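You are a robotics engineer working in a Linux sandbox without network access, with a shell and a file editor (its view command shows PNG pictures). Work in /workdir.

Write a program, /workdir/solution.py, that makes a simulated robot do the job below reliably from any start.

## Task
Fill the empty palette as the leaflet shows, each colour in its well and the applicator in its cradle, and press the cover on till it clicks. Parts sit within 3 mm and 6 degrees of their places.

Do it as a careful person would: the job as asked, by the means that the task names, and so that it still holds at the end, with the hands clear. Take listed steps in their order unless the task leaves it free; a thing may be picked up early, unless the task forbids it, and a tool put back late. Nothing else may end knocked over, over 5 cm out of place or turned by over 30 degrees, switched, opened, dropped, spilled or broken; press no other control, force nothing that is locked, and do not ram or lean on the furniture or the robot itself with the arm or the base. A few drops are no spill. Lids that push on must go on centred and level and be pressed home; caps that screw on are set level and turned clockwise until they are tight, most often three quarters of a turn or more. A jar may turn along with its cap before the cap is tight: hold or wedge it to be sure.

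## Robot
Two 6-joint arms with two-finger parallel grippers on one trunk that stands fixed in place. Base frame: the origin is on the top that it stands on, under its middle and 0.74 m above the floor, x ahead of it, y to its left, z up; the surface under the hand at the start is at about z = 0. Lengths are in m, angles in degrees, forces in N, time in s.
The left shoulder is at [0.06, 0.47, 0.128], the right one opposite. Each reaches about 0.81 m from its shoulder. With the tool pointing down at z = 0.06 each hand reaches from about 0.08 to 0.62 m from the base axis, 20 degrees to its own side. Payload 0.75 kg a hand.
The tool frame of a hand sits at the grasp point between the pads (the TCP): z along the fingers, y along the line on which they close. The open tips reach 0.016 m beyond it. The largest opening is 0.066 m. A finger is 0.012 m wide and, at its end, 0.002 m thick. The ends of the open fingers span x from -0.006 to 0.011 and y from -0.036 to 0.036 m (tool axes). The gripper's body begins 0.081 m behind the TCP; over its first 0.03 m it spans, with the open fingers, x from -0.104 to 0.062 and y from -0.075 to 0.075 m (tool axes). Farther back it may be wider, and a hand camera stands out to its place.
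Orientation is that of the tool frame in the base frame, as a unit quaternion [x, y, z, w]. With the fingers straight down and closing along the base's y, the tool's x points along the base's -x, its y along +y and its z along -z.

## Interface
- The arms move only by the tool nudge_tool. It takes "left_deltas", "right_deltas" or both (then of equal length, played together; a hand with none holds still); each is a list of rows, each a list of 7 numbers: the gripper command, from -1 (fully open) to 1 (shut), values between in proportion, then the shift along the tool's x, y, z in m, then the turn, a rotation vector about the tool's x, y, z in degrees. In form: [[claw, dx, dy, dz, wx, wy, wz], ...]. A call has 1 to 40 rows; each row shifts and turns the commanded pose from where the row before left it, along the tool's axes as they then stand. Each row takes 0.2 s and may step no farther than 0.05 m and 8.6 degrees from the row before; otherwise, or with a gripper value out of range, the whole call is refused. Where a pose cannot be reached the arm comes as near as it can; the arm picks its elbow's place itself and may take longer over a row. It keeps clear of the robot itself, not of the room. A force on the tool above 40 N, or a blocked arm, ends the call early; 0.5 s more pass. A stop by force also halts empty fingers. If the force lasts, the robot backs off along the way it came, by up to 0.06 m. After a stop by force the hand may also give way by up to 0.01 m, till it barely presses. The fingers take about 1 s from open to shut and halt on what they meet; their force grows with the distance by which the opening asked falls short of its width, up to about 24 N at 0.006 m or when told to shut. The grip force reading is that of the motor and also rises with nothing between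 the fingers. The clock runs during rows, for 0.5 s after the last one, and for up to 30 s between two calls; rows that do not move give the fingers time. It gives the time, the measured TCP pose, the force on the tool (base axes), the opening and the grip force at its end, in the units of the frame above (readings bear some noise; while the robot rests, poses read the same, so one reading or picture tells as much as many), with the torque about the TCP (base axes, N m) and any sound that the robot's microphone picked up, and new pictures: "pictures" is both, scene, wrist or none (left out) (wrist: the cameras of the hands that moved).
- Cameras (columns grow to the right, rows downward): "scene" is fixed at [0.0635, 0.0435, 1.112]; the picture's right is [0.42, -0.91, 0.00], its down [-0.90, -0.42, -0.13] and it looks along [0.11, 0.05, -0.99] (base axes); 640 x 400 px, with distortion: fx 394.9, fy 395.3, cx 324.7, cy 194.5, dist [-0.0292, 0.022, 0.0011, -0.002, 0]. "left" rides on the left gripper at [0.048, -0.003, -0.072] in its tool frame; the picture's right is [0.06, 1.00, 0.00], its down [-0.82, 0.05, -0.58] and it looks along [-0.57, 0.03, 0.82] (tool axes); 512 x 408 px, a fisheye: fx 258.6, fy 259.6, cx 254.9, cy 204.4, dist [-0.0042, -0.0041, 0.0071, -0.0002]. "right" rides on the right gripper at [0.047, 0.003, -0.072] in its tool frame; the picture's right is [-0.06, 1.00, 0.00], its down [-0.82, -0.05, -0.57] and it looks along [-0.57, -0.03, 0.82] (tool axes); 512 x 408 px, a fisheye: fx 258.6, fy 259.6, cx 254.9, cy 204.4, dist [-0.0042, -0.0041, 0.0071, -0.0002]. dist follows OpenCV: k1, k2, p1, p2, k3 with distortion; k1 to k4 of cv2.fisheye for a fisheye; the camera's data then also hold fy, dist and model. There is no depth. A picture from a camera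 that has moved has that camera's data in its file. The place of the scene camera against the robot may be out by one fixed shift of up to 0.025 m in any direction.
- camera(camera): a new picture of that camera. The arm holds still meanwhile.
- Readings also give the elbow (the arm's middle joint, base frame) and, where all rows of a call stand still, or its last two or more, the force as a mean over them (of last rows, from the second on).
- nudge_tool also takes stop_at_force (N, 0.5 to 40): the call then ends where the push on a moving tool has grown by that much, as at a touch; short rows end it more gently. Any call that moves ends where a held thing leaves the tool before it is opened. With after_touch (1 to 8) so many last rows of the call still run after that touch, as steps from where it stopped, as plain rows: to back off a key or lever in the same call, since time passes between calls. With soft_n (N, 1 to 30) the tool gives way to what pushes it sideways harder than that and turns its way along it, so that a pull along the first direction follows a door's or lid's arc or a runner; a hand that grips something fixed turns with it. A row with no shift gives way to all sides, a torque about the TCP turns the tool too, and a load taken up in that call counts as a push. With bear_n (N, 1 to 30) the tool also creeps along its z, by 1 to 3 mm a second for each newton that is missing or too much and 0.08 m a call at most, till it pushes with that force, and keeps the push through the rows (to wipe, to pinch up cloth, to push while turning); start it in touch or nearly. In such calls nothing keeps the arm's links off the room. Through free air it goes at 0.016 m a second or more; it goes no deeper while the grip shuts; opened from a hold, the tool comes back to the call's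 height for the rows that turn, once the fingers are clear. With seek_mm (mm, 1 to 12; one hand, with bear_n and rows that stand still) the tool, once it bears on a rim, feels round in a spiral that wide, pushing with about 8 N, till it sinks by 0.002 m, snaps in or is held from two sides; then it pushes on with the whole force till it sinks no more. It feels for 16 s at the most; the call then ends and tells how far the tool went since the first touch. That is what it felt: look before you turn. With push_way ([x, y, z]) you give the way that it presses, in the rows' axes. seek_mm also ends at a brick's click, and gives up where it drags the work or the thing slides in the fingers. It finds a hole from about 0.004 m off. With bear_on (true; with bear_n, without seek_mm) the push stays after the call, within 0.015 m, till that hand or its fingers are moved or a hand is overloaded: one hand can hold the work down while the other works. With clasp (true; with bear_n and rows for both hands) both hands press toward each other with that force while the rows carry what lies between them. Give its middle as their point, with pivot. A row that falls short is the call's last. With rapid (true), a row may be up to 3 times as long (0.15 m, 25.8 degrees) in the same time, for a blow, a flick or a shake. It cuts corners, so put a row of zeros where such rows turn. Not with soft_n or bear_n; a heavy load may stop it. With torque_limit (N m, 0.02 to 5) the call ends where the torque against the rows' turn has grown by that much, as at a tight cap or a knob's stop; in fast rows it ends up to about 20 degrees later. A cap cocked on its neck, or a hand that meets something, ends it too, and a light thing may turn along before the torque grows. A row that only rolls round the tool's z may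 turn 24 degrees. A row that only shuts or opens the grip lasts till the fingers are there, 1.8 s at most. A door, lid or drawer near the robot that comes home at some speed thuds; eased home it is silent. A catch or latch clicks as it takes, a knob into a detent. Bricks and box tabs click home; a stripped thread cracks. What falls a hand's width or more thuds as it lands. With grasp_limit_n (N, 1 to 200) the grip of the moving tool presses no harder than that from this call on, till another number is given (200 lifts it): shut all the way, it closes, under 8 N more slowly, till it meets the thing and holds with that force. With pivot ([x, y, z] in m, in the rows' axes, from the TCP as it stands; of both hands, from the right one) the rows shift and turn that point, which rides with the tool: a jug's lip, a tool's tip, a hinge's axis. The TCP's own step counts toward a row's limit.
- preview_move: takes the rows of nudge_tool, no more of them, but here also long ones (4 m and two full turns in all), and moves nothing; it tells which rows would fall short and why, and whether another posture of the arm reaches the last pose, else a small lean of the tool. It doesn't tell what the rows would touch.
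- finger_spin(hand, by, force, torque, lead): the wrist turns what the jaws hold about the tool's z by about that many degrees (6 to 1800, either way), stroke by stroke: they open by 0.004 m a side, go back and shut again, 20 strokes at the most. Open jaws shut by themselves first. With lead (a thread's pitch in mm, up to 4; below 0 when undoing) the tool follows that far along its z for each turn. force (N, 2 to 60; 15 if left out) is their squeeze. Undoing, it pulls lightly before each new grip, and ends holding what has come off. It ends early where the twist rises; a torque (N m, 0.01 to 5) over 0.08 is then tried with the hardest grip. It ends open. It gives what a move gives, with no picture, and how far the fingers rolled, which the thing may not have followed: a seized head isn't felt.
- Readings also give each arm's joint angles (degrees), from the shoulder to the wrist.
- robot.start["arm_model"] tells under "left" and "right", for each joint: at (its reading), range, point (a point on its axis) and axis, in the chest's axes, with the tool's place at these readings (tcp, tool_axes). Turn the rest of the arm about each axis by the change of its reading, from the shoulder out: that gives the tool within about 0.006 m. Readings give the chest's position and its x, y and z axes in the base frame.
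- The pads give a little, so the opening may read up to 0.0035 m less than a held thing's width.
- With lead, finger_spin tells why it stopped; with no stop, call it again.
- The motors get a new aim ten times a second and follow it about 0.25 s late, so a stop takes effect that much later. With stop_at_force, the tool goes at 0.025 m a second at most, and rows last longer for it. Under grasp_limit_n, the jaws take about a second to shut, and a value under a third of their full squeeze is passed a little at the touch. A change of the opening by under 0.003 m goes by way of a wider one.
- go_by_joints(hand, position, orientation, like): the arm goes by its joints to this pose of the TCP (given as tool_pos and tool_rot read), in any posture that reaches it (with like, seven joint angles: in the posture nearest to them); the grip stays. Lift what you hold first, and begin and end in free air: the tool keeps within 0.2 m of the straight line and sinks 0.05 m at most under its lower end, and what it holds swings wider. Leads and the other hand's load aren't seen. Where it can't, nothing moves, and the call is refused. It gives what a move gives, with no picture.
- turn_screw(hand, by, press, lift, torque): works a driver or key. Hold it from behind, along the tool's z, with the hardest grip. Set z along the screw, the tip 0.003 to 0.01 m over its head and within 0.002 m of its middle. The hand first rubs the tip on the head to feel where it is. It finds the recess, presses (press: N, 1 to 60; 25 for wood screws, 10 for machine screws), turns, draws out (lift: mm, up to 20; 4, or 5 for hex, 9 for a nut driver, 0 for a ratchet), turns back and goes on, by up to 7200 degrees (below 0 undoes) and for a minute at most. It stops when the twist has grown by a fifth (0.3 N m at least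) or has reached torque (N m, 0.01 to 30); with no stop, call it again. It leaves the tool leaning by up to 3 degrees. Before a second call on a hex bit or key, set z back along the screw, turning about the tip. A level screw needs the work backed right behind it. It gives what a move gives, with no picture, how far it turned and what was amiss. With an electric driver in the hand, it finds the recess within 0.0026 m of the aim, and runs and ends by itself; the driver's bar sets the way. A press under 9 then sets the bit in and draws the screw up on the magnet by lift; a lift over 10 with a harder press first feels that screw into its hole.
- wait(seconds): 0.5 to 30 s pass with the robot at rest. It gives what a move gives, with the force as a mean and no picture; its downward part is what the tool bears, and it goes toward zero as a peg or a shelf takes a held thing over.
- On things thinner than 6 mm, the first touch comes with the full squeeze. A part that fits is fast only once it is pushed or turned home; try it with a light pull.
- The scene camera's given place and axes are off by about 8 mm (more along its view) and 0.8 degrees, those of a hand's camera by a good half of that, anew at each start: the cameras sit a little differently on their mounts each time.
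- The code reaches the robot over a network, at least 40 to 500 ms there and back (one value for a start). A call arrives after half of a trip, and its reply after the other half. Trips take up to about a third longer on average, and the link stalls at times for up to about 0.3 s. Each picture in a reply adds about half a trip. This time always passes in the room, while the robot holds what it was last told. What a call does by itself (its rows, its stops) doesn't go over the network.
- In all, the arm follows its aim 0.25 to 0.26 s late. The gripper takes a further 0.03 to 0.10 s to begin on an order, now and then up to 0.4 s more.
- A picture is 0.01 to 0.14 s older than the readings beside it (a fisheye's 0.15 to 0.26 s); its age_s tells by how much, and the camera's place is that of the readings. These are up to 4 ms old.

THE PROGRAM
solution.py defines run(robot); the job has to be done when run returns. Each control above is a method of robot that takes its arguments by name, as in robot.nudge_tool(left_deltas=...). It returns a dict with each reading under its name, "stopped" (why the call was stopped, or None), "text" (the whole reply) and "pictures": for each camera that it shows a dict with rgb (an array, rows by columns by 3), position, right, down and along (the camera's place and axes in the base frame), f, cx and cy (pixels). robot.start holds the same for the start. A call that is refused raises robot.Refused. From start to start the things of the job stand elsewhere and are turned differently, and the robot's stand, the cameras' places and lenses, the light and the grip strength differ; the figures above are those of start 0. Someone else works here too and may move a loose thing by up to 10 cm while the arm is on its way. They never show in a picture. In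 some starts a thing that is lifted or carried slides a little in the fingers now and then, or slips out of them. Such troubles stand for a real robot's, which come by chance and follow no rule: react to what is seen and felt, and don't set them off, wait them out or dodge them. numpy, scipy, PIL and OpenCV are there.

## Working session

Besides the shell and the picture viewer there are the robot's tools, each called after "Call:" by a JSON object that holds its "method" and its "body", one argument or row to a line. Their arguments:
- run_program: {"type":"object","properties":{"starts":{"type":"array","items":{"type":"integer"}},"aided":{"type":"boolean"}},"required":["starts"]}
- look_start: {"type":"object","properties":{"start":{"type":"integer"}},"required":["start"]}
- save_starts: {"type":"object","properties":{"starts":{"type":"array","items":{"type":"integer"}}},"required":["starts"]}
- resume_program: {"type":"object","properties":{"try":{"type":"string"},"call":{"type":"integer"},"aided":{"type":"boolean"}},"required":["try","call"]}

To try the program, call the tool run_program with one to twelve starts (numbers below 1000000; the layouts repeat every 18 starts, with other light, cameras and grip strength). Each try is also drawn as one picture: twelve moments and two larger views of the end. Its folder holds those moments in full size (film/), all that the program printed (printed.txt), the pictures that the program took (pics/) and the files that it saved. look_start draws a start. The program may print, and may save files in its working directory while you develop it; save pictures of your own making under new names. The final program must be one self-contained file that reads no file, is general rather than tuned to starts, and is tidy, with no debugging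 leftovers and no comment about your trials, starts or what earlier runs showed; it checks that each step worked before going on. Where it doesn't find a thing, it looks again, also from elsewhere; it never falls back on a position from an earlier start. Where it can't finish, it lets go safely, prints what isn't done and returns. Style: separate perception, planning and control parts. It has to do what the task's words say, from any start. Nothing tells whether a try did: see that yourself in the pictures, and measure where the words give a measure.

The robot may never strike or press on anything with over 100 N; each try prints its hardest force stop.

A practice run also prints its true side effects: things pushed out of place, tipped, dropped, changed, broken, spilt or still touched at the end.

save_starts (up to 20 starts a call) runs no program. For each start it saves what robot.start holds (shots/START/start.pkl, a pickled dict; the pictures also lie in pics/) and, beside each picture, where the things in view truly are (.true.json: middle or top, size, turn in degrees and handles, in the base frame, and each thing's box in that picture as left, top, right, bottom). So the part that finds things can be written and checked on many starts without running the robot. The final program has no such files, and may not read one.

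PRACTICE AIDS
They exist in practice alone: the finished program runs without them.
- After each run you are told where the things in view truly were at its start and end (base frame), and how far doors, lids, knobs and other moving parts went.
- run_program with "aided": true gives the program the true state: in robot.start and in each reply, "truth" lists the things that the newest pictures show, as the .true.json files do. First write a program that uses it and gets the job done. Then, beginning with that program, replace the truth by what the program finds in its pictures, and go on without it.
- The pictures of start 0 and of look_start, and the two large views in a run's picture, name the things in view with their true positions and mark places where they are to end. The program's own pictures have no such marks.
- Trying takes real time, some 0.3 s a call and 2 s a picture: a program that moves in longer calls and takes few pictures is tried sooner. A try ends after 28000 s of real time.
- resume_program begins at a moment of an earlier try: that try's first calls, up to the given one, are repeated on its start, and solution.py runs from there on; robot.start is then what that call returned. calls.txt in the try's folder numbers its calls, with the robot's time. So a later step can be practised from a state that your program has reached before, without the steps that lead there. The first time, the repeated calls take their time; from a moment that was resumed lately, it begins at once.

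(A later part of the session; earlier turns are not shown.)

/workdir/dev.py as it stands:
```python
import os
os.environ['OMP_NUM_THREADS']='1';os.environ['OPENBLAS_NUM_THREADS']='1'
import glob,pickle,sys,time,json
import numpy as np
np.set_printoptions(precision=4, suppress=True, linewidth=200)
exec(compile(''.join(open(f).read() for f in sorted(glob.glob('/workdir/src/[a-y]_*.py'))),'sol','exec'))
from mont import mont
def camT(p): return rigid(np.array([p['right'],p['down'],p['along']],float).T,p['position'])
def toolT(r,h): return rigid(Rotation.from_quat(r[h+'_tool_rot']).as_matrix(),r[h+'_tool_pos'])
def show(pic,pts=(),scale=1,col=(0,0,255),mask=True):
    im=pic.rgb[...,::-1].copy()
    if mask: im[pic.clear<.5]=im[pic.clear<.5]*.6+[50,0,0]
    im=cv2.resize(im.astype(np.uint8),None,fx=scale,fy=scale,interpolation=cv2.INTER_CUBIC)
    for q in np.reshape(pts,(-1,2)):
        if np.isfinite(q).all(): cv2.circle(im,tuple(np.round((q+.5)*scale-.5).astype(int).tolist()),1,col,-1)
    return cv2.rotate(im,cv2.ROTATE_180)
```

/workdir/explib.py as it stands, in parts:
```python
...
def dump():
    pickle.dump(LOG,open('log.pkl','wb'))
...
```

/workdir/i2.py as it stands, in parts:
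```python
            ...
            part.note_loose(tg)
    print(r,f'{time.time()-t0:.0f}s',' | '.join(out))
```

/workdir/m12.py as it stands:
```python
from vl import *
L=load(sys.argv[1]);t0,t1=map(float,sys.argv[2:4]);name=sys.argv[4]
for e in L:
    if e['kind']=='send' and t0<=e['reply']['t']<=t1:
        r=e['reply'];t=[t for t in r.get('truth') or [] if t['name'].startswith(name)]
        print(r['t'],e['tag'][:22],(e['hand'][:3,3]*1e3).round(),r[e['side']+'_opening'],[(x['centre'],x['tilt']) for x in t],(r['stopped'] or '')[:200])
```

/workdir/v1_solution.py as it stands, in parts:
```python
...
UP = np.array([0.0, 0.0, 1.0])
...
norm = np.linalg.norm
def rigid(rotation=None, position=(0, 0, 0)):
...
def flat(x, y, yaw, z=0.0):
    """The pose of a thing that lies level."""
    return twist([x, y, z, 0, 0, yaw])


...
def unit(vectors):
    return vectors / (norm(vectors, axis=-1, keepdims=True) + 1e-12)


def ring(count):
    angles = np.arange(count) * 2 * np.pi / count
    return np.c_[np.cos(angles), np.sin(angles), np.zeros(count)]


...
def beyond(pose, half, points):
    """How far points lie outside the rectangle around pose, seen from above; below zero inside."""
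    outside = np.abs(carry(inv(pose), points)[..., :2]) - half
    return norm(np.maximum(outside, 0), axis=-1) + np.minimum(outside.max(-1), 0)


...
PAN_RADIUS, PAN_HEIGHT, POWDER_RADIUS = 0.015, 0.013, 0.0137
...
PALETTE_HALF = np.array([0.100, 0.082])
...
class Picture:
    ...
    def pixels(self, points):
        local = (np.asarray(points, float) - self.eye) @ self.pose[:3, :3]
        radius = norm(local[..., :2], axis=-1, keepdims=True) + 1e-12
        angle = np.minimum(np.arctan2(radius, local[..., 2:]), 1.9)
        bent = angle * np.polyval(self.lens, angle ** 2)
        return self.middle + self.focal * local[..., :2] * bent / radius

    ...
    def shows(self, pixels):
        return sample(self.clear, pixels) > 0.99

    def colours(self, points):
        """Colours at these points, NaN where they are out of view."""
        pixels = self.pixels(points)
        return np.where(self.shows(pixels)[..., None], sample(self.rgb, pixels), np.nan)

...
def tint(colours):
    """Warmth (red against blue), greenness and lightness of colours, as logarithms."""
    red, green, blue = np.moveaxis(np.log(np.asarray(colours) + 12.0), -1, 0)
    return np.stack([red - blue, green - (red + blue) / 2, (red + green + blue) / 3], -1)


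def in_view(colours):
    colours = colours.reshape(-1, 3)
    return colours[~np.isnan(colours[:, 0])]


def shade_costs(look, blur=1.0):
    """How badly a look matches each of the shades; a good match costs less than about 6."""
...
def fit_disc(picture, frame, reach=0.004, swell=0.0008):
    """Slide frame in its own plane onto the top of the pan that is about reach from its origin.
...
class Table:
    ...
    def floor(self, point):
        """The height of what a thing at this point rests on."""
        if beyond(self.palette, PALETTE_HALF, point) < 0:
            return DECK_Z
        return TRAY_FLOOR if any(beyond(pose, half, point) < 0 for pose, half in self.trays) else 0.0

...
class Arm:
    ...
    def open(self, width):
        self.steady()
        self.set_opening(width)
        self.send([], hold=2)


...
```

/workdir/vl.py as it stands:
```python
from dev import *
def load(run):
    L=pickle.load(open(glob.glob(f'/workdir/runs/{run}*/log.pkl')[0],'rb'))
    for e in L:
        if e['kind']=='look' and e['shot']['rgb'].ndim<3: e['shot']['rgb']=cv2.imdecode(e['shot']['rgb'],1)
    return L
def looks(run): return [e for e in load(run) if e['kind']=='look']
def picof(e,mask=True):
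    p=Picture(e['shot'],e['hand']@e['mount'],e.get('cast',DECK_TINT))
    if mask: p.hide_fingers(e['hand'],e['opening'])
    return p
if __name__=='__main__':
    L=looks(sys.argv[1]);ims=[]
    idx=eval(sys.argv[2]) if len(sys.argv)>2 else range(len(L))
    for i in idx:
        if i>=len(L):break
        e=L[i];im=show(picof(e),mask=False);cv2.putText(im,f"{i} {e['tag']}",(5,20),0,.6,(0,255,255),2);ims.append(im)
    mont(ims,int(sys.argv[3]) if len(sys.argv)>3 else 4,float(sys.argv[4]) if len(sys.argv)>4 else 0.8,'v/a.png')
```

Call:
{"method": "run_program", "body": {
  "starts": [202,207,208,209],
  "aided": true
}}

```text
start 202: the program ran to its end; ended at 1042 s after 255 calls; force stops 0; side effects: none; picture: runs/024_start202/film.png
truly, at the start (base frame, m): empty palette middle [0.247, -0.021, 0.009], turned -85.0 degrees; cream eyeshadow pan middle [0.187, 0.221, 0.007], turned -110.0 degrees; yellow eyeshadow pan middle [0.461, 0.065, 0.007], turned 89.0 degrees; orange eyeshadow pan middle [0.209, 0.428, 0.007], turned 3.0 degrees; red eyeshadow pan middle [0.536, 0.258, 0.007], turned -15.0 degrees; pink eyeshadow pan middle [0.39, 0.076, 0.007], turned 117.0 degrees; purple eyeshadow pan middle [0.124, 0.209, 0.007], turned -77.0 degrees; blue eyeshadow pan middle [0.443, 0.276, 0.011], turned 165.0 degrees; teal eyeshadow pan middle [0.348, 0.413, 0.007], turned -43.0 degrees; green eyeshadow pan middle [0.401, -0.103, 0.007], turned -175.0 degrees; brown eyeshadow pan middle [0.16, 0.141, 0.007], turned -94.0 degrees; grey eyeshadow pan middle [0.378, 0.47, 0.007], turned -100.0 degrees; black eyeshadow pan middle [0.056, 0.177, 0.007], turned 180.0 degrees; double-ended applicator middle [0.248, -0.272, 0.009],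 turned -90.0 degrees; clear palette cover middle [0.373, -0.272, 0.024], turned -90.0 degrees; gold eyeshadow pan middle [0.376, 0.333, 0.011], turned 90.0 degrees
truly, at the end (base frame, m): empty palette middle [0.247, -0.021, 0.009], turned -85.0 degrees; cream eyeshadow pan middle [0.293, 0.053, 0.014], turned -120.0 degrees; yellow eyeshadow pan middle [0.298, 0.006, 0.014], turned 110.0 degrees; red eyeshadow pan middle [0.536, 0.258, 0.007], turned -15.0 degrees; pink eyeshadow pan middle [0.39, 0.076, 0.007], turned 117.0 degrees; purple eyeshadow pan middle [0.124, 0.209, 0.007], turned -77.0 degrees; blue eyeshadow pan middle [0.443, 0.276, 0.011], turned 165.0 degrees; teal eyeshadow pan middle [0.348, 0.413, 0.007], turned -43.0 degrees; green eyeshadow pan middle [0.401, -0.103, 0.007], turned -175.0 degrees; brown eyeshadow pan middle [0.16, 0.141, 0.007], turned -94.0 degrees; grey eyeshadow pan middle [0.378, 0.47, 0.007], turned -100.0 degrees; black eyeshadow pan middle [0.056, 0.177, 0.007], turned 180.0 degrees; double-ended applicator middle [0.248, -0.272, 0.009], turned -90.0 degrees; clear palette cover middle [0.373, -0.272, 0.024], turned -90.0 degrees; gold eyeshadow pan middle [0.376, 0.333, 0.011], turned 90.0 degrees; palette cover tray middle [0.345, -0.272, 0.005], turned -90.0 degrees
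                                                                                                                                                                                                                                                                                                                                                                                                                                                                                                                                                                                                                                                                                                                                                                                                                                                                                                                                                                                                                                                                                                                                                                                                                                                                                                                                                                                                                                                                                                                                                                                                                                                                                                                                                                                                                                                                                                                                                                                                                             
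SETBACKS
  161s #28 the orange pan is not where it was
  237s #46 the orange pan is not where it was
  323s #62 the orange pan is not found
  403s #78 the orange pan is not found
  477s #94 the orange pan is not found
  555s #110 the orange pan is not found
  631s #126 the orange pan is not found
  705s #142 the orange pan is not found
  785s #158 the orange pan is not found
  863s #174 the orange pan is not found
  939s #190 the orange pan is not found
  1017s #206 the orange pan is not found
END t 1041.6 cpu 249.945081891 looks 206 sends 255

start 207: the program ran to its end; ended at 803 s after 304 calls; force stops 0; side effects: none; picture: runs/024_start207/film.png
truly, at the start (base frame, m): empty palette middle [0.368, -0.053, 0.009], turned -17.0 degrees; cream eyeshadow pan middle [0.124, -0.026, 0.007], turned 61.0 degrees; yellow eyeshadow pan middle [0.567, 0.174, 0.007], turned 96.0 degrees; orange eyeshadow pan middle [0.535, 0.249, 0.007], turned 176.0 degrees; red eyeshadow pan middle [0.589, 0.263, 0.007], turned 22.0 degrees; pink eyeshadow pan middle [0.317, 0.353, 0.007], turned 45.0 degrees; purple eyeshadow pan middle [0.307, 0.416, 0.007], turned -126.0 degrees; blue eyeshadow pan middle [0.268, 0.161, 0.011], turned -148.0 degrees; teal eyeshadow pan middle [0.378, 0.385, 0.007], turned -159.0 degrees; green eyeshadow pan middle [0.206, -0.077, 0.007], turned 10.0 degrees; brown eyeshadow pan middle [0.116, 0.247, 0.007], turned -146.0 degrees; grey eyeshadow pan middle [0.174, 0.194, 0.007], turned 173.0 degrees; black eyeshadow pan middle [0.155, 0.075, 0.007], turned -141.0 degrees; double-ended applicator middle [0.124, -0.199, 0.005], turned -119.0 degrees; clear palette cover middle [0.392, -0.301, 0.024], turned -92.0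 degrees; white eyeshadow pan middle [0.317, 0.164, 0.011], turned 90.0 degrees
truly, at the end (base frame, m): empty palette middle [0.368, -0.055, 0.009], turned -17.0 degrees; cream eyeshadow pan middle [0.317, 0.016, 0.014], turned -32.0 degrees; yellow eyeshadow pan middle [0.361, 0.002, 0.014], turned 50.0 degrees; orange eyeshadow pan middle [0.406, -0.01, 0.014], turned 115.0 degrees; red eyeshadow pan middle [0.449, -0.024, 0.014], turned -50.0 degrees; pink eyeshadow pan middle [0.305, -0.025, 0.014], turned 74.0 degrees; purple eyeshadow pan middle [0.349, -0.037, 0.014], turned -53.0 degrees; blue eyeshadow pan middle [0.394, -0.052, 0.014], turned -28.0 degrees; teal eyeshadow pan middle [0.437, -0.064, 0.014], turned -40.0 degrees; green eyeshadow pan middle [0.293, -0.065, 0.014], turned 24.0 degrees; brown eyeshadow pan middle [0.337, -0.078, 0.014], turned 20.0 degrees; grey eyeshadow pan middle [0.381, -0.091, 0.014], turned -23.0 degrees; black eyeshadow pan middle [0.424, -0.105, 0.014], turned -98.0 degrees; double-ended applicator middle [0.349, -0.116, 0.017], turned 164.0 degrees; clear palette cover middle [0.368, -0.055, 0.025], turned -17.0 degrees; palette cover tray middle [0.364, -0.301, 0.005], turned -92.0 degrees
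                                                                                                                                                                                                                                                                                                                                                                                                                                                                                                                                                                                                                                                                                                                                                                                                                                                                                                                                                                                                                                                                                                                                                                                                                                                                                                                                                                                                                                                                                                                                                                                                                                                                                                                                                                                                                                                                                                                                                                                                                                                                                                                                                                                                                                                                                                                                                                                            
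SETBACKS
  279s #39 the red pan does not sit in its place
  646s #85 the grey pan does not sit in its place
  713s #95 the palette is not where it was
END t 803.0 cpu 47.45562092 looks 108 sends 293

start 208: the program ran to its end; ended at 1313 s after 382 calls; force stops 0; side effects: none; picture: runs/024_start208/film.png
truly, at the start (base frame, m): empty palette middle [0.345, -0.068, 0.009], turned -90.0 degrees; cream eyeshadow pan middle [0.17, 0.24, 0.007], turned -54.0 degrees; yellow eyeshadow pan middle [0.515, 0.327, 0.007], turned 1.0 degrees; orange eyeshadow pan middle [0.438, 0.279, 0.011], turned 89.0 degrees; red eyeshadow pan middle [0.337, 0.395, 0.007], turned 148.0 degrees; pink eyeshadow pan middle [0.409, 0.183, 0.011], turned -40.0 degrees; purple eyeshadow pan middle [0.199, 0.08, 0.007], turned -44.0 degrees; blue eyeshadow pan middle [0.195, -0.16, 0.007], turned 20.0 degrees; teal eyeshadow pan middle [0.391, 0.404, 0.007], turned -9.0 degrees; green eyeshadow pan middle [0.059, 0.1, 0.007], turned 74.0 degrees; brown eyeshadow pan middle [0.176, 0.15, 0.007], turned -67.0 degrees; grey eyeshadow pan middle [0.436, 0.354, 0.007], turned 7.0 degrees; black eyeshadow pan middle [0.59, 0.266, 0.007], turned 113.0 degrees; double-ended applicator middle [0.155, -0.268, 0.005], turned 80.0 degrees; clear palette cover middle [0.37, -0.33, 0.024], turned -92.0 degrees; gold eyeshadow pan middle [0.376, 0.283, 0.011], turned 90.0 degrees
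truly, at the end (base frame, m): empty palette middle [0.345, -0.068, 0.009], turned -90.0 degrees; cream eyeshadow pan middle [0.399, 0.002, 0.014], turned -158.0 degrees; yellow eyeshadow pan middle [0.398, -0.045, 0.014], turned 75.0 degrees; orange eyeshadow pan middle [0.399, -0.091, 0.014], turned 15.0 degrees; red eyeshadow pan middle [0.398, -0.137, 0.014], turned 43.0 degrees; pink eyeshadow pan middle [0.357, 0.002, 0.014], turned -69.0 degrees; purple eyeshadow pan middle [0.357, -0.045, 0.014], turned -30.0 degrees; blue eyeshadow pan middle [0.356, -0.091, 0.014], turned -25.0 degrees; teal eyeshadow pan middle [0.356, -0.136, 0.014], turned -84.0 degrees; green eyeshadow pan middle [0.315, 0.001, 0.014], turned 89.0 degrees; brown eyeshadow pan middle [0.315, -0.091, 0.014], turned 142.0 degrees; grey eyeshadow pan middle [0.436, 0.354, 0.007], turned 7.0 degrees; black eyeshadow pan middle [0.59, 0.266, 0.007], turned 113.0 degrees; double-ended applicator middle [0.155, -0.268, 0.005], turned 80.0 degrees; clear palette cover middle [0.37, -0.33, 0.024], turned -92.0 degrees; palette cover tray middle [0.342, -0.329, 0.005], turned -92.0 degrees
                                                                                                                                                                                                                                                                                                                                                                                                                                                                                                                                                                                                                                                                                                                                                                                                                                                                                                                                                                                                                                                                                                                                                                                                                                                                  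                                                                                                                                                                                                                                                                                                                                                                                                                                                                                          
SETBACKS
  304s #42 the pink pan is not where it was
  426s #60 the teal pan is not where it was
  432s #61 the teal pan is not where it was
  558s #78 the left arm was stopped: stopped in row 20 (left hand): the held thing left the tool; the commanded pose is n
  652s #98 the brown pan is not where it was
  727s #114 the brown pan is not found
  828s #134 the brown pan is not where it was
  902s #150 the brown pan is not found
  919s #151 the brown pan is not where it was
  931s #153 the fingers do not get down to the brown pan
  1027s #173 the brown pan is not where it was
  1107s #189 the brown pan is not found
  1126s #190 the brown pan is not where it was
  1209s #210 the brown pan is not where it was
  1290s #226 the brown pan is not found
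END t 1313.0 cpu 221.576726583 looks 226 sends 378

start 209: the program ran to its end; ended at 1344 s after 336 calls; force stops 0; side effects: none; picture: runs/024_start209/film.png
truly, at the start (base frame, m): empty palette middle [0.345, -0.068, 0.009], turned -90.0 degrees; cream eyeshadow pan middle [0.558, 0.306, 0.007], turned 163.0 degrees; yellow eyeshadow pan middle [0.2, 0.018, 0.007], turned -140.0 degrees; orange eyeshadow pan middle [0.124, 0.246, 0.007], turned -40.0 degrees; red eyeshadow pan middle [0.556, 0.199, 0.007], turned -9.0 degrees; pink eyeshadow pan middle [0.462, 0.333, 0.007], turned -163.0 degrees; purple eyeshadow pan middle [0.251, 0.224, 0.011], turned 62.0 degrees; blue eyeshadow pan middle [0.432, 0.156, 0.011], turned -9.0 degrees; teal eyeshadow pan middle [0.311, 0.408, 0.007], turned 77.0 degrees; green eyeshadow pan middle [0.475, 0.026, 0.007], turned 122.0 degrees; brown eyeshadow pan middle [0.238, 0.377, 0.007], turned 152.0 degrees; grey eyeshadow pan middle [0.25, 0.146, 0.011], turned 176.0 degrees; black eyeshadow pan middle [0.193, 0.152, 0.007], turned 170.0 degrees; double-ended applicator middle [0.165, -0.18, 0.005], turned -141.0 degrees; clear palette cover middle [0.364, -0.364, 0.024], turned -87.0 degrees; gold eyeshadow pan middle [0.376, 0.283, 0.011], turned 90.0 degrees
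truly, at the end (base frame, m): empty palette middle [0.345, -0.068, 0.009], turned -90.0 degrees; cream eyeshadow pan middle [0.398, 0.001, 0.014], turned 131.0 degrees; yellow eyeshadow pan middle [0.398, -0.045, 0.014], turned -22.0 degrees; orange eyeshadow pan middle [0.398, -0.091, 0.014], turned 169.0 degrees; red eyeshadow pan middle [0.398, -0.138, 0.014], turned -84.0 degrees; pink eyeshadow pan middle [0.356, 0.001, 0.014], turned 121.0 degrees; purple eyeshadow pan middle [0.288, 0.124, 0.019], turned 80.0 degrees; blue eyeshadow pan middle [0.432, 0.156, 0.011], turned -9.0 degrees; teal eyeshadow pan middle [0.311, 0.408, 0.007], turned 77.0 degrees; green eyeshadow pan middle [0.475, 0.026, 0.007], turned 122.0 degrees; brown eyeshadow pan middle [0.238, 0.377, 0.007], turned 152.0 degrees; grey eyeshadow pan middle [0.25, 0.146, 0.011], turned 176.0 degrees; black eyeshadow pan middle [0.193, 0.152, 0.007], turned 170.0 degrees; double-ended applicator middle [0.165, -0.18, 0.005], turned -141.0 degrees; clear palette cover middle [0.364, -0.364, 0.024], turned -87.0 degrees; palette cover tray middle [0.336, -0.365, 0.005], turned -87.0 degrees
                                                                                                                                                                                                                                                                                                                                                                                                                                                                                                                                                                                                                                                                                                                                                                                                                                                                                                                                                                                                                                                                                                                                                                                                                                                                 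                                                                                                                                                                                                                                                                                                                                                                                                                                                                                                                                                             
SETBACKS
  112s #18 the fingers do not get down to the cream pan
  297s #39 the fingers do not get down to the red pan
  390s #51 the left arm was stopped: stopped in row 8 (left hand): the held thing left the tool; the commanded pose is no
  489s #71 the purple pan is not where it was
  572s #87 the purple pan is not found
  654s #103 the purple pan is not found
  734s #119 the purple pan is not found
  816s #135 the purple pan is not found
  898s #151 the purple pan is not found
  982s #167 the purple pan is not found
  1065s #183 the purple pan is not found
  1151s #199 the purple pan is not found
  1237s #215 the purple pan is not found
  1323s #231 the purple pan is not found
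END t 1343.9 cpu 240.578707937 looks 231 sends 335
```

```bash
cd /workdir; grep -n -A14 "the orange pan at" runs/024_start202/printed.txt | cut -c1-170 | head -50; python - <<'E'
from vl import *
L=load('024_start202');last=None
for e in L:
    if e['kind']=='send':
        t=[t for t in e['reply'].get('truth') or [] if t['name'].startswith('orange')]
        k=t and (tuple(t[0]['centre']),t[0]['tilt'])
        if t and k!=last: print(e['reply']['t'],e['tag'],e['side'],(e['hand'][:3,3]*1e3).round(),k);last=k
print([ (e['n'],e['t']) for e in L if e['kind']=='look' and any(t['name'].startswith('orange') for t in e['truth'] or [])])
E
```

```text
19:[151s #26] the orange pan at [210.2 426.7  13. ] left t-20 d-8.5 turn345 spin285 c1.1 
20-    refine FAILED
21-Setback: the orange pan is not where it was
22-
23:[163s #28] the orange pan at [209.1 426.7  13. ] left t-20 d-8.5 turn300 spin330 c1.4 
24-survey 237.3 pal [248.2 -22.5 -84.8] pans 11 ['orange'] trays 2 [True, True, True]
25-Setback: the orange pan is not where it was
26-survey 323.2 pal [248.5 -22.4 -84.8] pans 12 ['orange'] trays 2 [True, True, True]
27-Setback: the orange pan is not found
28-survey 402.8 pal [248.4 -22.3 -84.8] pans 12 ['orange'] trays 2 [True, True, True]
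29-Setback: the orange pan is not found
30-survey 476.6 pal [248.4 -22.4 -84.7] pans 12 ['orange'] trays 2 [True, True, True]
31-Setback: the orange pan is not found
32-    pal [-1.   0.7  1.1  0.   0.2  0. ] post [-0.4  0.3  0. ]
33-survey 555.1 pal [248.5 -22.2 -84.7] pans 12 ['orange'] trays 2 [True, True, True]
34-Setback: the orange pan is not found
35-survey 630.8 pal [248.4 -22.4 -84.7] pans 11 ['orange'] trays 2 [True, True, True]
36-Setback: the orange pan is not found
37-survey 705.0 pal [248.5 -22.4 -84.7] pans 12 ['orange'] trays 2 [True, True, True]
1.8 park<use<survey left [298. 400. 236.] ((0.209, 0.428, 0.007), 0)
161.2 view<view<sight left [214. 426.  40.] ((0.128, 0.441, 0.007), 0)
[(0, 4.6), (1, 7.1), (2, 10.1), (3, 12.4), (4, 15.6), (5, 21.0), (6, 24.3), (7, 28.5), (8, 31.6), (9, 34.0), (10, 36.7), (11, 39.7), (12, 48.4), (13, 53.0), (14, 60.5), (15, 65.0), (18, 96.9), (27, 158.7), (28, 161.2), (29, 166.9), (30, 171.7), (31, 179.2), (32, 181.6), (33, 184.7), (34, 186.9), (35, 190.3), (36, 195.1), (37, 198.4), (38, 202.7), (39, 205.7), (40, 208.2), (46, 237.3), (47, 262.6), (49, 268.1), (50, 270.4), (52, 278.9), (53, 282.2), (54, 286.5), (55, 289.6), (56, 292.2), (57, 294.9), (62, 323.2), (63, 345.4), (65, 351.0), (66, 353.2), (68, 361.7), (69, 365.0), (70, 369.2), (71, 372.3), (72, 374.8), (78, 402.8), (79, 418.7), (81, 424.2), (82, 426.5), (84, 434.6), (85, 437.9), (86, 442.1), (87, 445.2), (88, 447.6), (94, 476.6), (95, 496.6), (97, 502.1), (98, 504.4), (100, 512.9), (101, 516.2), (102, 520.5), (103, 523.5), (104, 526.2), (110, 555.1), (111, 573.3), (113, 578.8), (114, 581.1), (116, 589.6), (117, 592.8), (118, 597.1), (119, 600.1), (120, 602.8), (126, 630.8), (127, 646.6), (129, 652.1), (130, 654.3), (132, 662.4), (133, 665.7), (134, 669.9), (135, 673.0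), (136, 675.5), (142, 705.0), (143, 726.2), (145, 731.7), (146, 733.9), (148, 742.5), (149, 745.7), (150, 750.0), (151, 753.0), (152, 755.7), (158, 784.9), (159, 804.0), (161, 809.5), (162, 811.7), (164, 820.4), (165, 823.6), (166, 827.9), (167, 831.0), (168, 833.9), (169, 836.5), (174, 862.7), (175, 880.1), (177, 885.6), (178, 887.8), (180, 897.0), (181, 900.2), (182, 904.5), (183, 907.6), (184, 910.0), (190, 939.1), (191, 958.1), (193, 963.6), (194, 965.9), (196, 974.2), (197, 977.5), (198, 981.7), (199, 984.8), (200, 987.2), (206, 1017.2)]
```

```bash
cd /workdir && python m12.py 024_start208 535 660 brown | cut -c1-200 | head -14; echo; python m12.py 024_start209 370 400 purple | cut -c1-200; echo; grep -A4 "^\[.*brown" runs/024_start208/printed.txt | cut -c1-150 | head -50
```

```text
535.5 rise<let_go<seat [316.   1.  47.] 0.0369 [([0.176, 0.15, 0.007], 0)] 
538.6 view<view<inspect [253. -35.  69.] 0.0661 [([0.176, 0.15, 0.007], 0)] 
544.2 view<view<inspect [411.  38.  68.] 0.0661 [([0.176, 0.15, 0.007], 0)] 
549.1 view<view<sight [149. 233.  76.] 0.0661 [([0.176, 0.15, 0.007], 0)] 
552.1 view<view<sight [173. 142.  41.] 0.047 [([0.176, 0.15, 0.007], 0)] 
553.9 go<pick<install [173. 143.  22.] 0.047 [([0.176, 0.15, 0.007], 0)] 
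554.8 steady<close<close [173. 143.  22.] 0.047 [([0.176, 0.15, 0.007], 0)] 
556.5 close<close<pick [173. 143.  21.] 0.0281 [([0.176, 0.15, 0.007], 0)] 
558.1 rise<pick<install [172. 144.  43.] 0.0281 [([0.176, 0.151, 0.028], 0)] 
562.8 view<view<seat [305. -44.  59.] 0.0002 [([0.315, -0.091, 0.014], 180)] stopped in row 20 (left hand): the held thing left the tool; the commanded pose is now the measured one
563.7 steady<open<recover [305. -45.  59.] 0.0002 [([0.315, -0.091, 0.014], 180)] 
565.4 open<recover<<module> [305. -44.  59.] 0.0367 [([0.315, -0.091, 0.014], 180)] 
569.5 view<view<sight [356. -89.  92.] 0.066 [([0.315, -0.091, 0.014], 180)] 
575.9 view<view<search [293.  -9. 166.] 0.066 [([0.315, -0.091, 0.014], 180)] 

371.1 rise<let_go<seat [342.  -3.  52.] 0.0369 [([0.251, 0.224, 0.011], 0)] 
374.6 view<view<inspect [406.  27.  70.] 0.0658 [([0.251, 0.224, 0.011], 0)] 
380.1 view<view<sight [325. 243.  83.] 0.0658 [([0.251, 0.224, 0.011], 0)] 
383.4 view<view<sight [239. 223.  45.] 0.0469 [([0.251, 0.224, 0.011], 0)] 
385.5 go<pick<install [240. 222.  27.] 0.0469 [([0.251, 0.224, 0.011], 0)] 
386.6 steady<close<close [240. 222.  27.] 0.0469 [([0.251, 0.224, 0.011], 0)] 
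388.4 close<close<pick [240. 222.  27.] 0.0279 [([0.251, 0.224, 0.011], 0)] 
390.3 rise<pick<install [239. 221.  51.] 0.0279 [([0.25, 0.224, 0.034], 1)] 
392.9 view<view<seat [288.  95.  52.] 0.0 [([0.288, 0.124, 0.019], 92)] stopped in row 8 (left hand): the held thing left the tool; the commanded pose is now the measured one
394.2 steady<open<recover [288.  95.  55.] 0.0 [([0.288, 0.124, 0.019], 92)] 
395.9 open<recover<<module> [289.  96.  56.] 0.0368 [([0.288, 0.124, 0.019], 92)] 

[544s #76] the brown pan at [171.5 148.   13. ] left t-20 d-8.5 turn285 spin345 c1.2 
    tri dz 0.1 slopes 0.79 0.18
    grasp err [ 0.5 -0.3 -0.5] crept [ 0.4  0.1 -0.6] opening 0.0281
Setback: the left arm was stopped: stopped in row 20 (left hand): the held thing left the tool; the commanded pose is now the measured one

[565s #78] the brown pan at [310.4 -43.8  24. ] left t-20 d-8.5 turn135 spin120 c1.8 
    pal [-0.8 -1.7  1.5 -0.4 -0.3 -0.1] post [-0.2 -0.4 -0. ]
survey 652.3 pal [342.2 -68.6 -89.8] pans 5 ['brown'] trays 2 [True, True, True]
Setback: the brown pan is not where it was
    pal [-0.9 -1.1  1.6 -0.1  0.2  0. ] post [-0.2 -0.3 -0. ]
--
[727s #114] the brown pan at [ 312.3 -121.2   24. ] right t-20 d-8.5 turn300 spin150 c1.3 
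    pal [-1.1 -0.9  0.9 -0.4 -0.3 -0. ] post [-0.5 -0.2  0. ]
survey 827.7 pal [341.8 -68.4 -89.8] pans 5 ['brown'] trays 2 [True, True, True]
Setback: the brown pan is not where it was
    pal [-0.8  0.9  1.2 -0.5 -0.2 -0.3] post [-0.1  0.3 -0.1]
--
[902s #150] the brown pan at [ 311.2 -120.7   24. ] right t-20 d-8.5 turn75 spin30 c2.5 
Setback: the brown pan is not where it was

[919s #151] the brown pan at [307.4 -63.1  24. ] right t-20 d-8.5 turn120 spin60 c3.6 
    tri dz -11.7 slopes 0.73 0.18
Setback: the fingers do not get down to the brown pan

[933s #153] the brown pan at [313.9 -57.6  24. ] right t-20 d-6.0 turn60 spin30 c7.2 
    pal [-0.8 -0.5  1.2 -0.1  0.  -0. ] post [-0.3 -0.1 -0. ]
survey 1026.6 pal [341.9 -68.1 -89.8] pans 7 ['brown'] trays 2 [True, True, True]
Setback: the brown pan is not where it was
survey 1106.8 pal [341.9 -67.9 -89.9] pans 6 [] trays 2 [True, True, True]
--
[1107s #189] the brown pan at [ 306.1 -122.5   24. ] right t-20 d-8.5 turn60 spin30 c4.5 
Setback: the brown pan is not where it was

[1126s #190] the brown pan at [304.4 -62.7  24. ] right t-20 d-8.5 turn105 spin165 c6.8 
survey 1209.3 pal [342.  -67.7 -89.8] pans 5 ['brown'] trays 2 [True, True, True]
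Setback: the brown pan is not where it was
    pal [-1.5 -1.2  1.4 -0.4 -0.  -0. ] post [-0.5 -0.2  0. ]
    pal [ 0.2 -2.2 -0.7 -0.4  0.6 -0.1] post [ 0.2 -1.   0. ]
```

```bash
cd /workdir && python vl.py 024_start202 "[28,29,30,36,37,38]" 3 0.8; python - <<'E'
from vl import *
L=load('024_start202');s=L[0]['start'];m=s['arm_model']['left'];print(m['range'],m['at'],m['point'],m['tcp'])
import glob,os
for f in sorted(glob.glob('runs/0[12]*/log.pkl')):
    run=f.split('/')[1]
    if run<'014' or run[:3] in('021','022'): continue
    L=pickle.load(open(f,'rb'));last={}
    for e in L:
        if e['kind']!='send': continue
        r=e['reply']
        for t in r.get('truth') or []:
            c=np.array(t['centre']);b=last.get(t['name'])
            if b is not None and norm((c-b)[:2])>.012 and c[2]<.012+.014*('cover' in t['name']) and b[2]<.012+.014*('cover' in t['name']): print(run,r['t'],t['name'][:12],b[:2],c,round(norm((c-b)[:2]),3),e['tag'][:16],(e['hand'][:3,3]*1e3).round())
            last[t['name']]=c
E
```

```text
[[-175.0, 175.0], [-104.0, 70.0], [0.0, 0.0], [2.0, 178.0], [-175.0, 175.0], [-105.0, 126.0], [-175.0, 175.0]] [0.18, -15.22, 0.0, 103.09, -0.16, 93.2, 0.19] [[0.06, 0.47, -0.048], [0.06, 0.47, 0.0], [0.06, 0.47, 0.0], [0.0387, 0.4701, 0.3051], [0.2386, 0.4694, 0.3126], [0.3385, 0.4691, 0.3163], [0.3366, 0.4694, 0.2116]] [0.3349, 0.4697, 0.1166]
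014_start1 367.7 teal eyeshad [0.185 0.039] [0.126 0.102 0.007] 0.086 view<view<pick [101.  58.  61.]
015_start2 496.1 teal eyeshad [0.162 0.075] [0.131 0.166 0.007] 0.096 view<view<pick [172.  72.  43.]
019_start0 308.3 purple eyesh [0.265 0.173] [0.318 0.151 0.011] 0.057 view<view<sight [214. 243.  81.]
019_start1 217.4 red eyeshado [0.355 0.386] [0.295 0.342 0.007] 0.074 view<view<sight [353. 386.  39.]
019_start10 207.2 pink eyeshad [0.409 0.183] [0.415 0.26  0.011] 0.077 view<view<sight [244. 414.  79.]
020_start12 258.3 teal eyeshad [0.263 0.221] [0.307 0.24  0.011] 0.048 view<view<sight [328. 282.  48.]
020_start13 96.3 pink eyeshad [0.575 0.258] [0.555 0.351 0.007] 0.095 view<view<sight [627. 254.  65.]
020_start17 382.7 teal eyeshad [0.452 0.369] [0.533 0.418 0.007] 0.095 view<view<sight [454. 367.  42.]
024_start202 161.2 orange eyesh [0.209 0.428] [0.128 0.441 0.007] 0.082 view<view<sight [214. 426.  40.]
024_start208 425.6 teal eyeshad [0.391 0.404] [0.445 0.435 0.007] 0.062 view<view<sight [384. 402.  44.]
```

View /workdir/v/a.png

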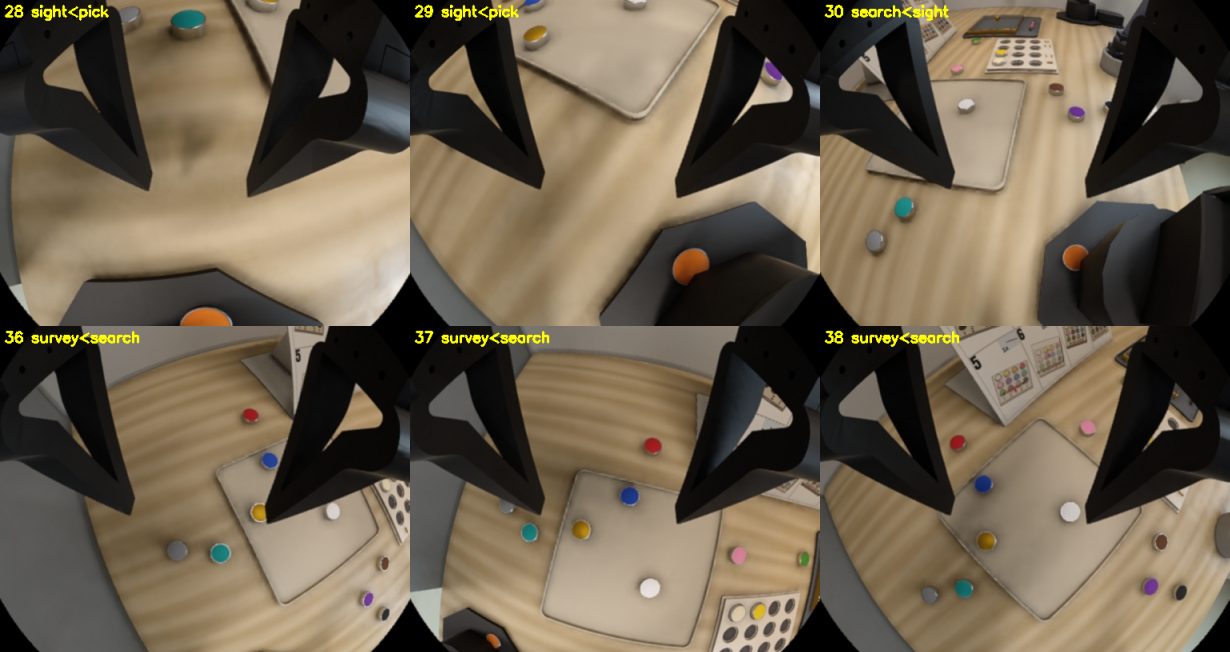

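```bash
cd /workdir && cat > n2.py <<'E'
from vl import *
# collect the looks of every stray into one small file
CASES=[('022_start115','pink',98,138),('022_start115','black',221,275),('022_start117','yellow',27,48),('022_start117','red',58,125),('022_start117','brown',328,380),('022_start118','yellow',28,95),('022_start118','pink',229,280),('022_start118','brown',447,498),('022_start118','cream',18,21),('024_start208','brown',79,134),('024_start209','purple',52,103),('022_start115','blue',151,172),('022_start116','blue',77,81),('022_start116','green',105,126),('022_start117','grey',496,499)]
out=[];cache={}
for run,sh,lo,hi in CASES:
    if run not in cache: cache={run:looks(run)}
    L=cache[run][lo:hi];T={}
    for e in L:
        for t in e['truth'] or []: T.setdefault(t['name'],t)
    t=T[sh+' eyeshadow pan'];print(run,sh,t['centre'],t['tilt'],len(L),[e['tag'][:4] for e in L[:8]])
    out.append(dict(run=run,shade=sh,looks=L,truth=T,t=t))
pickle.dump(out,open('strays.pkl','wb'))
E
python n2.py; cat > n3.py <<'E'
from vl import *
S=pickle.load(open('strays.pkl','rb'))
np.set_printoptions(precision=2)
for s in S:
    if s['t']['tilt']!=180: continue
    top=np.array(s['t']['centre'])+[0,0,.0065];print(s['run'],s['shade'])
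    for e in s['looks']:
        p=picof(e);d=norm(top-p.eye)
        if d>.3 or not p.shows(p.pixels(top+.016*ring(8))).all(): continue
        fr,sup=fit_disc(p,rigid(None,top));c=fr[:3,3]
        inside=in_view(p.colours(c+np.vstack([ring(12)*r for r in(.003,.006,.009)])));around=in_view(p.colours(c+ring(32)*.034-PAN_HEIGHT*UP))
        col=np.median(inside,0);sheen=np.percentile(norm(np.log((inside+25)/(col+25)),axis=1),80)
        look=np.r_[tint(col)-[*p.cast,tint(np.median(around,0))[2]],sheen];cs=shade_costs(look)
        print('  ',e['n'],f'd{d:.2f} slope{norm((top-p.eye)[:2])/(p.eye-top)[2]:.2f}',look,f'cream {cs[0]:.1f} grey {cs[10]:.1f} black {cs[11]:.1f}')
E
python n3.py | head -70
```

```text
022_start115 pink [0.209, 0.114, 0.012] 26 40 ['sigh', 'sear', 'sear', 'sear', 'surv', 'surv', 'surv', 'surv']
022_start115 black [0.178, 0.16, 0.007] 180 54 ['sigh', 'sear', 'sear', 'sear', 'surv', 'surv', 'surv', 'surv']
022_start117 yellow [0.36, 0.055, 0.012] 24 21 ['sigh', 'sigh', 'sear', 'sigh', 'sear', 'sigh', 'sear', 'sigh']
022_start117 red [0.446, -0.019, 0.022] 92 67 ['sigh', 'sear', 'sear', 'sear', 'surv', 'surv', 'surv', 'surv']
022_start117 brown [0.183, 0.098, 0.007] 180 52 ['sigh', 'sigh', 'sear', 'sear', 'sear', 'surv', 'surv', 'surv']
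022_start118 yellow [0.258, 0.192, 0.019] 92 67 ['sigh', 'sear', 'sear', 'sear', 'surv', 'surv', 'surv', 'surv']
022_start118 pink [0.356, 0.006, 0.022] 92 51 ['sigh', 'sear', 'sear', 'sear', 'surv', 'surv', 'surv', 'surv']
022_start118 brown [0.257, 0.046, 0.007] 180 51 ['sigh', 'sear', 'sear', 'sear', 'surv', 'surv', 'surv', 'surv']
022_start118 cream [0.175, 0.216, 0.007] 180 3 ['sigh', 'sigh', 'sigh']
024_start208 brown [0.315, -0.091, 0.014] 180 55 ['sigh', 'sear', 'sear', 'sear', 'surv', 'surv', 'surv', 'surv']
024_start209 purple [0.288, 0.124, 0.019] 92 51 ['sigh', 'sear', 'sear', 'sear', 'surv', 'surv', 'surv', 'surv']
022_start115 blue [0.458, 0.147, 0.014] 18 21 ['sigh', 'sear', 'sear', 'sear', 'surv', 'surv', 'surv', 'surv']
022_start116 blue [0.334, -0.005, 0.023] 23 4 ['sigh', 'sear', 'sear', 'sigh']
022_start116 green [0.353, 0.303, 0.014] 15 21 ['sigh', 'sear', 'sear', 'sear', 'surv', 'surv', 'surv', 'surv']
022_start117 grey [0.237, 0.008, 0.007] 180 3 ['sigh', 'sigh', 'sigh']
022_start115 black
   222 d0.29 slope0.82 [-0.12 -0.01  0.07  0.04] cream 8.6 grey 1.7 black 11.5
   223 d0.27 slope0.68 [-0.12 -0.01  0.05  0.05] cream 9.0 grey 1.5 black 11.3
022_start117 brown
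   331 d0.28 slope0.77 [-0.24 -0.04  0.21  0.01] cream 11.5 grey 5.8 black 16.3
   345 d0.25 slope0.94 [-0.25 -0.04  0.18  0.01] cream 12.4 grey 6.1 black 16.9
   361 d0.26 slope0.93 [-0.25 -0.04  0.17  0.01] cream 12.3 grey 5.8 black 16.7
   377 d0.25 slope0.94 [-0.25 -0.04  0.18  0.01] cream 12.4 grey 6.2 black 17.0
022_start118 brown
   447 d0.25 slope1.18 [-0.18  0.    0.51  0.1 ] cream 10.5 grey 9.0 black 15.7
   448 d0.22 slope0.04 [-0.16 -0.01  0.71  0.07] cream 12.8 grey 9.3 black 15.0
   449 d0.23 slope0.26 [-0.11 -0.01  0.37  0.14] cream 9.6 grey 8.4 black 14.2
   450 d0.23 slope0.20 [-0.1  -0.02  0.29  0.38] cream 14.5 grey 13.2 black 19.9
   462 d0.30 slope0.11 [-0.19 -0.01  0.66  0.02] cream 13.3 grey 8.7 black 15.8
   463 d0.20 slope0.42 [-0.12  0.01  0.16  0.12] cream 7.3 grey 6.1 black 14.2
   465 d0.22 slope0.78 [-0.19 -0.02  0.33  0.  ] cream 9.7 grey 5.9 black 15.0
   466 d0.24 slope1.26 [-0.22 -0.02  0.46  0.  ] cream 11.5 grey 7.7 black 16.1
   478 d0.30 slope0.14 [-0.22 -0.02  0.65  0.01] cream 14.1 grey 9.3 black 16.8
   479 d0.20 slope0.43 [-0.13  0.01  0.14  0.1 ] cream 6.9 grey 5.1 black 13.6
   481 d0.22 slope0.76 [-0.2  -0.02  0.34  0.  ] cream 9.9 grey 6.1 black 15.2
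   482 d0.24 slope1.27 [-0.2  -0.02  0.46  0.  ] cream 11.4 grey 7.6 black 15.9
   494 d0.30 slope0.14 [-0.18 -0.03  0.59  0.  ] cream 13.3 grey 8.3 black 15.7
   495 d0.20 slope0.43 [-0.13  0.01  0.14  0.12] cream 7.6 grey 5.6 black 14.3
   497 d0.22 slope0.78 [-0.2  -0.02  0.36  0.  ] cream 10.0 grey 6.3 black 15.2
022_start118 cream
   18 d0.20 slope0.94 [-0.2  -0.01  0.26  0.04] cream 7.7 grey 5.1 black 14.5
   19 d0.18 slope0.71 [-0.1  -0.02  0.3   0.13] cream 8.3 grey 7.5 black 13.5
   20 d0.11 slope0.12 [-0.11 -0.02  0.76  0.24] cream 17.7 grey 14.7 black 18.5
024_start208 brown
   79 d0.17 slope0.40 [-0.05 -0.   -0.37  0.54] cream 21.2 grey 15.7 black 19.8
   80 d0.25 slope0.64 [-0.08 -0.01 -0.    0.08] cream 8.9 grey 1.9 black 10.9
   81 d0.24 slope0.58 [-0.1  -0.01  0.11  0.06] cream 7.6 grey 2.8 black 11.3
   82 d0.25 slope0.49 [-0.18 -0.01  0.2   0.02] cream 8.1 grey 3.9 black 14.0
   83 d0.28 slope0.10 [-0.11 -0.02  0.23  0.11] cream 8.1 grey 5.5 black 12.7
   95 d0.22 slope0.70 [-0.1  -0.02  0.16  0.07] cream 7.1 grey 3.9 black 11.5
   97 d0.17 slope0.19 [-0.06 -0.01 -0.28  0.44] cream 20.0 grey 12.5 black 18.4
   98 d0.16 slope0.29 [-0.08 -0.02 -0.17  0.23] cream 16.2 grey 6.4 black 14.4
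   99 d0.30 slope0.11 [-0.13 -0.01  0.36  0.06] cream 7.6 grey 5.6 black 12.6
   111 d0.21 slope0.71 [-0.11 -0.01  0.17  0.07] cream 7.2 grey 3.8 black 11.6
   113 d0.17 slope0.19 [-0.06 -0.01 -0.31  0.51] cream 21.4 grey 13.9 black 19.1
   114 d0.16 slope0.30 [-0.1  -0.01 -0.15  0.16] cream 14.1 grey 4.0 black 12.5
   115 d0.17 slope0.53 [-0.04 -0.   -0.43  0.04] cream 11.1 grey 6.5 black 9.6
   116 d0.24 slope0.42 [-0.2  -0.02  0.39  0.07] cream 9.8 grey 6.5 black 14.4
   117 d0.23 slope0.31 [-0.12 -0.02  0.37  0.1 ] cream 8.8 grey 6.7 black 13.0
   118 d0.23 slope0.39 [-0.21 -0.02  0.33  0.  ] cream 9.7 grey 6.2 black 15.4
   119 d0.29 slope0.09 [-0.12 -0.02  0.32  0.15] cream 9.8 grey 8.0 black 14.5
   131 d0.21 slope0.71 [-0.1  -0.01  0.16  0.07] cream 7.2 grey 3.8 black 11.6
   133 d0.17 slope0.18 [-0.07 -0.01 -0.27  0.39] cream 19.8 grey 11.4 black 17.6
022_start117 grey
```

```bash
cd /workdir && cat > cyl.py <<'E'
from vl import *
def edge_maps(picture, tolerance):
    shade = np.log(cv2.GaussianBlur(picture.rgb, (0, 0), 0.6) + 25)
    gx, gy = (cv2.Sobel(shade, cv2.CV_32F, *order, scale=1 / 8) for order in ((1, 0), (0, 1)))
    across = np.array([norm(gx * x + gy * y, axis=2) for x, y, _ in ring(16)[:8].astype(np.float32)])
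    clutter = cv2.GaussianBlur(across.max(0), (0, 0), P['cl']) + P['tau']
    maps = np.tanh(P['g']*np.maximum(across - np.roll(across, 4, 0)*P['perp'] - P['sub']*clutter, 0) / clutter)
    maps = np.array([cv2.GaussianBlur(cv2.dilate(m, np.ones((tolerance,) * 2)), (0, 0), 0.3*tolerance+.2) for m in maps])
    return np.where(picture.clear > 0, maps - P['neutral'], 0).astype(np.float32)
P=dict(cl=3,tau=.01,g=2.,perp=1.,sub=.6,neutral=.3)
def contours(picture, centre, axes):
    towards = unit(picture.eye - centre)
    axes = (axes * np.where(axes @ towards < 0, -1, 1)[:, None])[:, None]
    near = unit(towards - (axes @ towards)[..., None] * axes)
    aside = np.cross(axes, near)
    angles = np.radians(np.r_[np.arange(0, 360, 18), np.arange(-72, 73, 18), 90, 90, -90, -90])[:, None]
    heights = np.r_[[.5] * 20, [-.5] * 9, .2, -.2, .2, -.2][:, None] * PAN_HEIGHT
    points = centre + heights * axes + (PAN_RADIUS-.0004) * (np.cos(angles) * near + np.sin(angles) * aside)
    tangents = np.where(np.abs(heights) < .4 * PAN_HEIGHT, axes, np.cos(angles) * aside - np.sin(angles) * near)
    pixels = picture.pixels(points)
    dx, dy = np.moveaxis(picture.pixels(points + 1e-4 * tangents) - pixels, -1, 0)
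    return pixels - picture.pixels(centre), np.round(np.arctan2(dx, -dy) * 8 / np.pi).astype(int) % 8
def rate(views, centres, axes):
    total, count = 0.0, 0.0
    for picture, maps in views:
        at = picture.pixels(centres)
        shows = picture.shows(at)
        if not shows.any(): continue
        offsets, ways = contours(picture, centres.mean(0), axes)
        x, y = np.moveaxis(np.round(at[:, None, None] + offsets).astype(np.int32), -1, 0)
        w = shows*(0.2/norm(centres.mean(0)-picture.eye))**2
        total = total + w[:,None]*maps[ways, y.clip(0, maps.shape[1] - 1), x.clip(0, maps.shape[2] - 1)].mean(2)
        count = count + w[:,None]
    return total / (count + P.get('prior',.7))+np.zeros((len(centres),len(axes)))
def hemisphere(step):
    out=[]
    for lean in np.radians(np.arange(0,90.1,step)):
        n=max(1,round(360/step*np.sin(lean)));r=ring(n)*np.sin(lean)+np.cos(lean)*UP
        out.append(r[:n//2] if lean>1.55 else r)
    return np.vstack(out)
def rest(axes): return PAN_RADIUS*np.sqrt(np.maximum(0,1-axes[...,2]**2))+PAN_HEIGHT/2*np.abs(axes[...,2])
def cube(half,step,hz=None):
    hz=half if hz is None else hz
    return np.array(list(product(*[np.arange(-h,h+1e-9,step) for h in(half,half,hz)])))
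def search(pics,around,reach,floor,step=.003):
    views=[(p,edge_maps(p,3)) for p in pics];axes=hemisphere(22.5);found=[]
    tile=cube(4.5*step,step,0)
    for c in cube(reach,10*step,0)+around*[1,1,0]:
        f=floor(c);best=[]
        for z in np.arange(.006,.028,.004):
            ok=np.abs(z-f-rest(axes)-.001)<.0075
            if not ok.any(): continue
            s=rate(views,c+tile+z*UP,axes[ok]);i,j=np.unravel_index(s.argmax(),s.shape);best.append((s[i,j],c+tile[i]+z*UP,axes[ok][j]))
        found.append(max(best,key=lambda b:b[0]))
    out=[]
    for f in sorted(found,key=lambda b:-b[0]):
        if all(norm((f[1]-o[1])[:2])>.02 for o in out): out.append(f)
    return out
def polish(pics,c,a):
    views=[(p,edge_maps(p,1)) for p in pics]
    for step,turn in((.0015,.15),(.0008,.07)):
        e=unit(np.cross(a,[.6,.8,.1]));g=cube(2*turn,turn,0);axes=unit(a+g[:,:1]*e+g[:,1:2]*np.cross(a,e));cs=c+cube(3*step,step)
        s=rate(views,cs,axes);i,j=np.unravel_index(s.argmax(),s.shape);c,a=cs[i],axes[j]
    return s[i,j],c,a
S=pickle.load(open('strays.pkl','rb'))
def floor_of(s):
    T=s['truth'];p=T['empty palette'];pal=flat(*p['centre'][:2],np.radians(p['yaw']))
    return lambda c: .009 if beyond(pal,PALETTE_HALF,c)<0 else .002
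if __name__=='__main__':
  for a in sys.argv[1:]: k,v=a.split('=');P[k]=float(v)
  for s in S:
    if len(s['looks'])<20: continue
    c=np.array(s['t']['centre']);t0=time.time()
    L=[e for e in s['looks'] if e['tag'].startswith('survey')][:12]
    if len(L)<12: L=s['looks'][:12]
    pics=[picof(e) for e in L]
    r=search(pics,c+[.011,-.017,0],.12,floor_of(s))
    others=[np.array(t['centre']) for n,t in s['truth'].items() if 'pan' in n and 'tray' not in n and not n.startswith(s['shade'])]
    r=[f for f in r if all(norm((f[1]-o)[:2])>.018 for o in others)]
    rank=[i for i,f in enumerate(r) if norm((f[1]-c)[:2])<.01]
    txt=''
    if rank:
        f=r[rank[0]];sc,cc,a=polish(pics,f[1],f[2]);txt=f'rank {rank[0]} score {f[0]:.2f} err {((cc-c)*1e3).round()} lean {np.degrees(np.arccos(abs(a[2]))):.0f} fine {sc:.2f}'
    print(s['run'][-3:],s['shade'],s['t']['tilt'],txt,'| others',[(round(f[0],2),(f[1]*1e3).round().astype(int).tolist()) for i,f in enumerate(r[:3]) if i not in rank][:2],f'{time.time()-t0:.0f}s')
E
python cyl.py | sed 's/np.float64//g'
```

```text
115 pink 26 rank 1 score 0.24 err [ 1. -1.  2.] lean 34 fine 0.08 | others [((0.34), [314, 0, 10]), ((0.19), [354, 0, 10])] 10s
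115 black 180 rank 0 score 0.29 err [-2. -2. -0.] lean 4 fine 0.22 | others [((0.07), [280, 16, 10]), ((0.06), [232, 274, 18])] 10s
117 yellow 24 rank 5 score 0.28 err [-1. -2. -1.] lean 27 fine 0.24 | others [((0.3), [390, -47, 10]), ((0.3), [447, -20, 18])] 12s
117 red 92 rank 7 score 0.24 err [ 1. -4. -7.] lean 29 fine 0.11 | others [((0.36), [348, -38, 10]), ((0.35), [360, 5, 10])] 12s
117 brown 180 rank 0 score 0.32 err [-0. -1. -1.] lean 6 fine 0.24 | others [((0.08), [310, 38, 14]), ((0.07), [292, 8, 14])] 9s
118 yellow 92 rank 0 score 0.15 err [-4. -1. -2.] lean 87 fine 0.01 | others [((0.07), [232, 294, 14]), ((0.06), [352, 68, 18])] 11s
118 pink 92 rank 8 score 0.23 err [-4. -6. -9.] lean 31 fine 0.10 | others [((0.34), [312, -138, 10]), ((0.33), [350, -138, 10])] 11s
118 brown 180 rank 3 score 0.27 err [-4. -2. -3.] lean 0 fine 0.22 | others [((0.35), [309, -47, 10]), ((0.32), [309, -92, 10])] 10s
208 brown 180 rank 2 score 0.36 err [-5. -1.  1.] lean 13 fine 0.20 | others [((0.38), [310, -46, 10]), ((0.36), [310, -136, 10])] 9s
209 purple 92 rank 1 score 0.13 err [-8. -2. -3.] lean 89 fine 0.03 | others [((0.35), [306, -2, 10]), ((0.07), [274, 10, 10])] 11s
115 blue 18 rank 1 score 0.27 err [ 1. -2.  2.] lean 18 fine 0.10 | others [((0.34), [357, 3, 10]), ((0.18), [582, -3, 22])] 10s
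116 green 15 rank 0 score 0.34 err [ 7. -4.  3.] lean 12 fine 0.16 | others [((0.14), [464, 246, 14]), ((0.13), [470, 182, 26])] 9s
```

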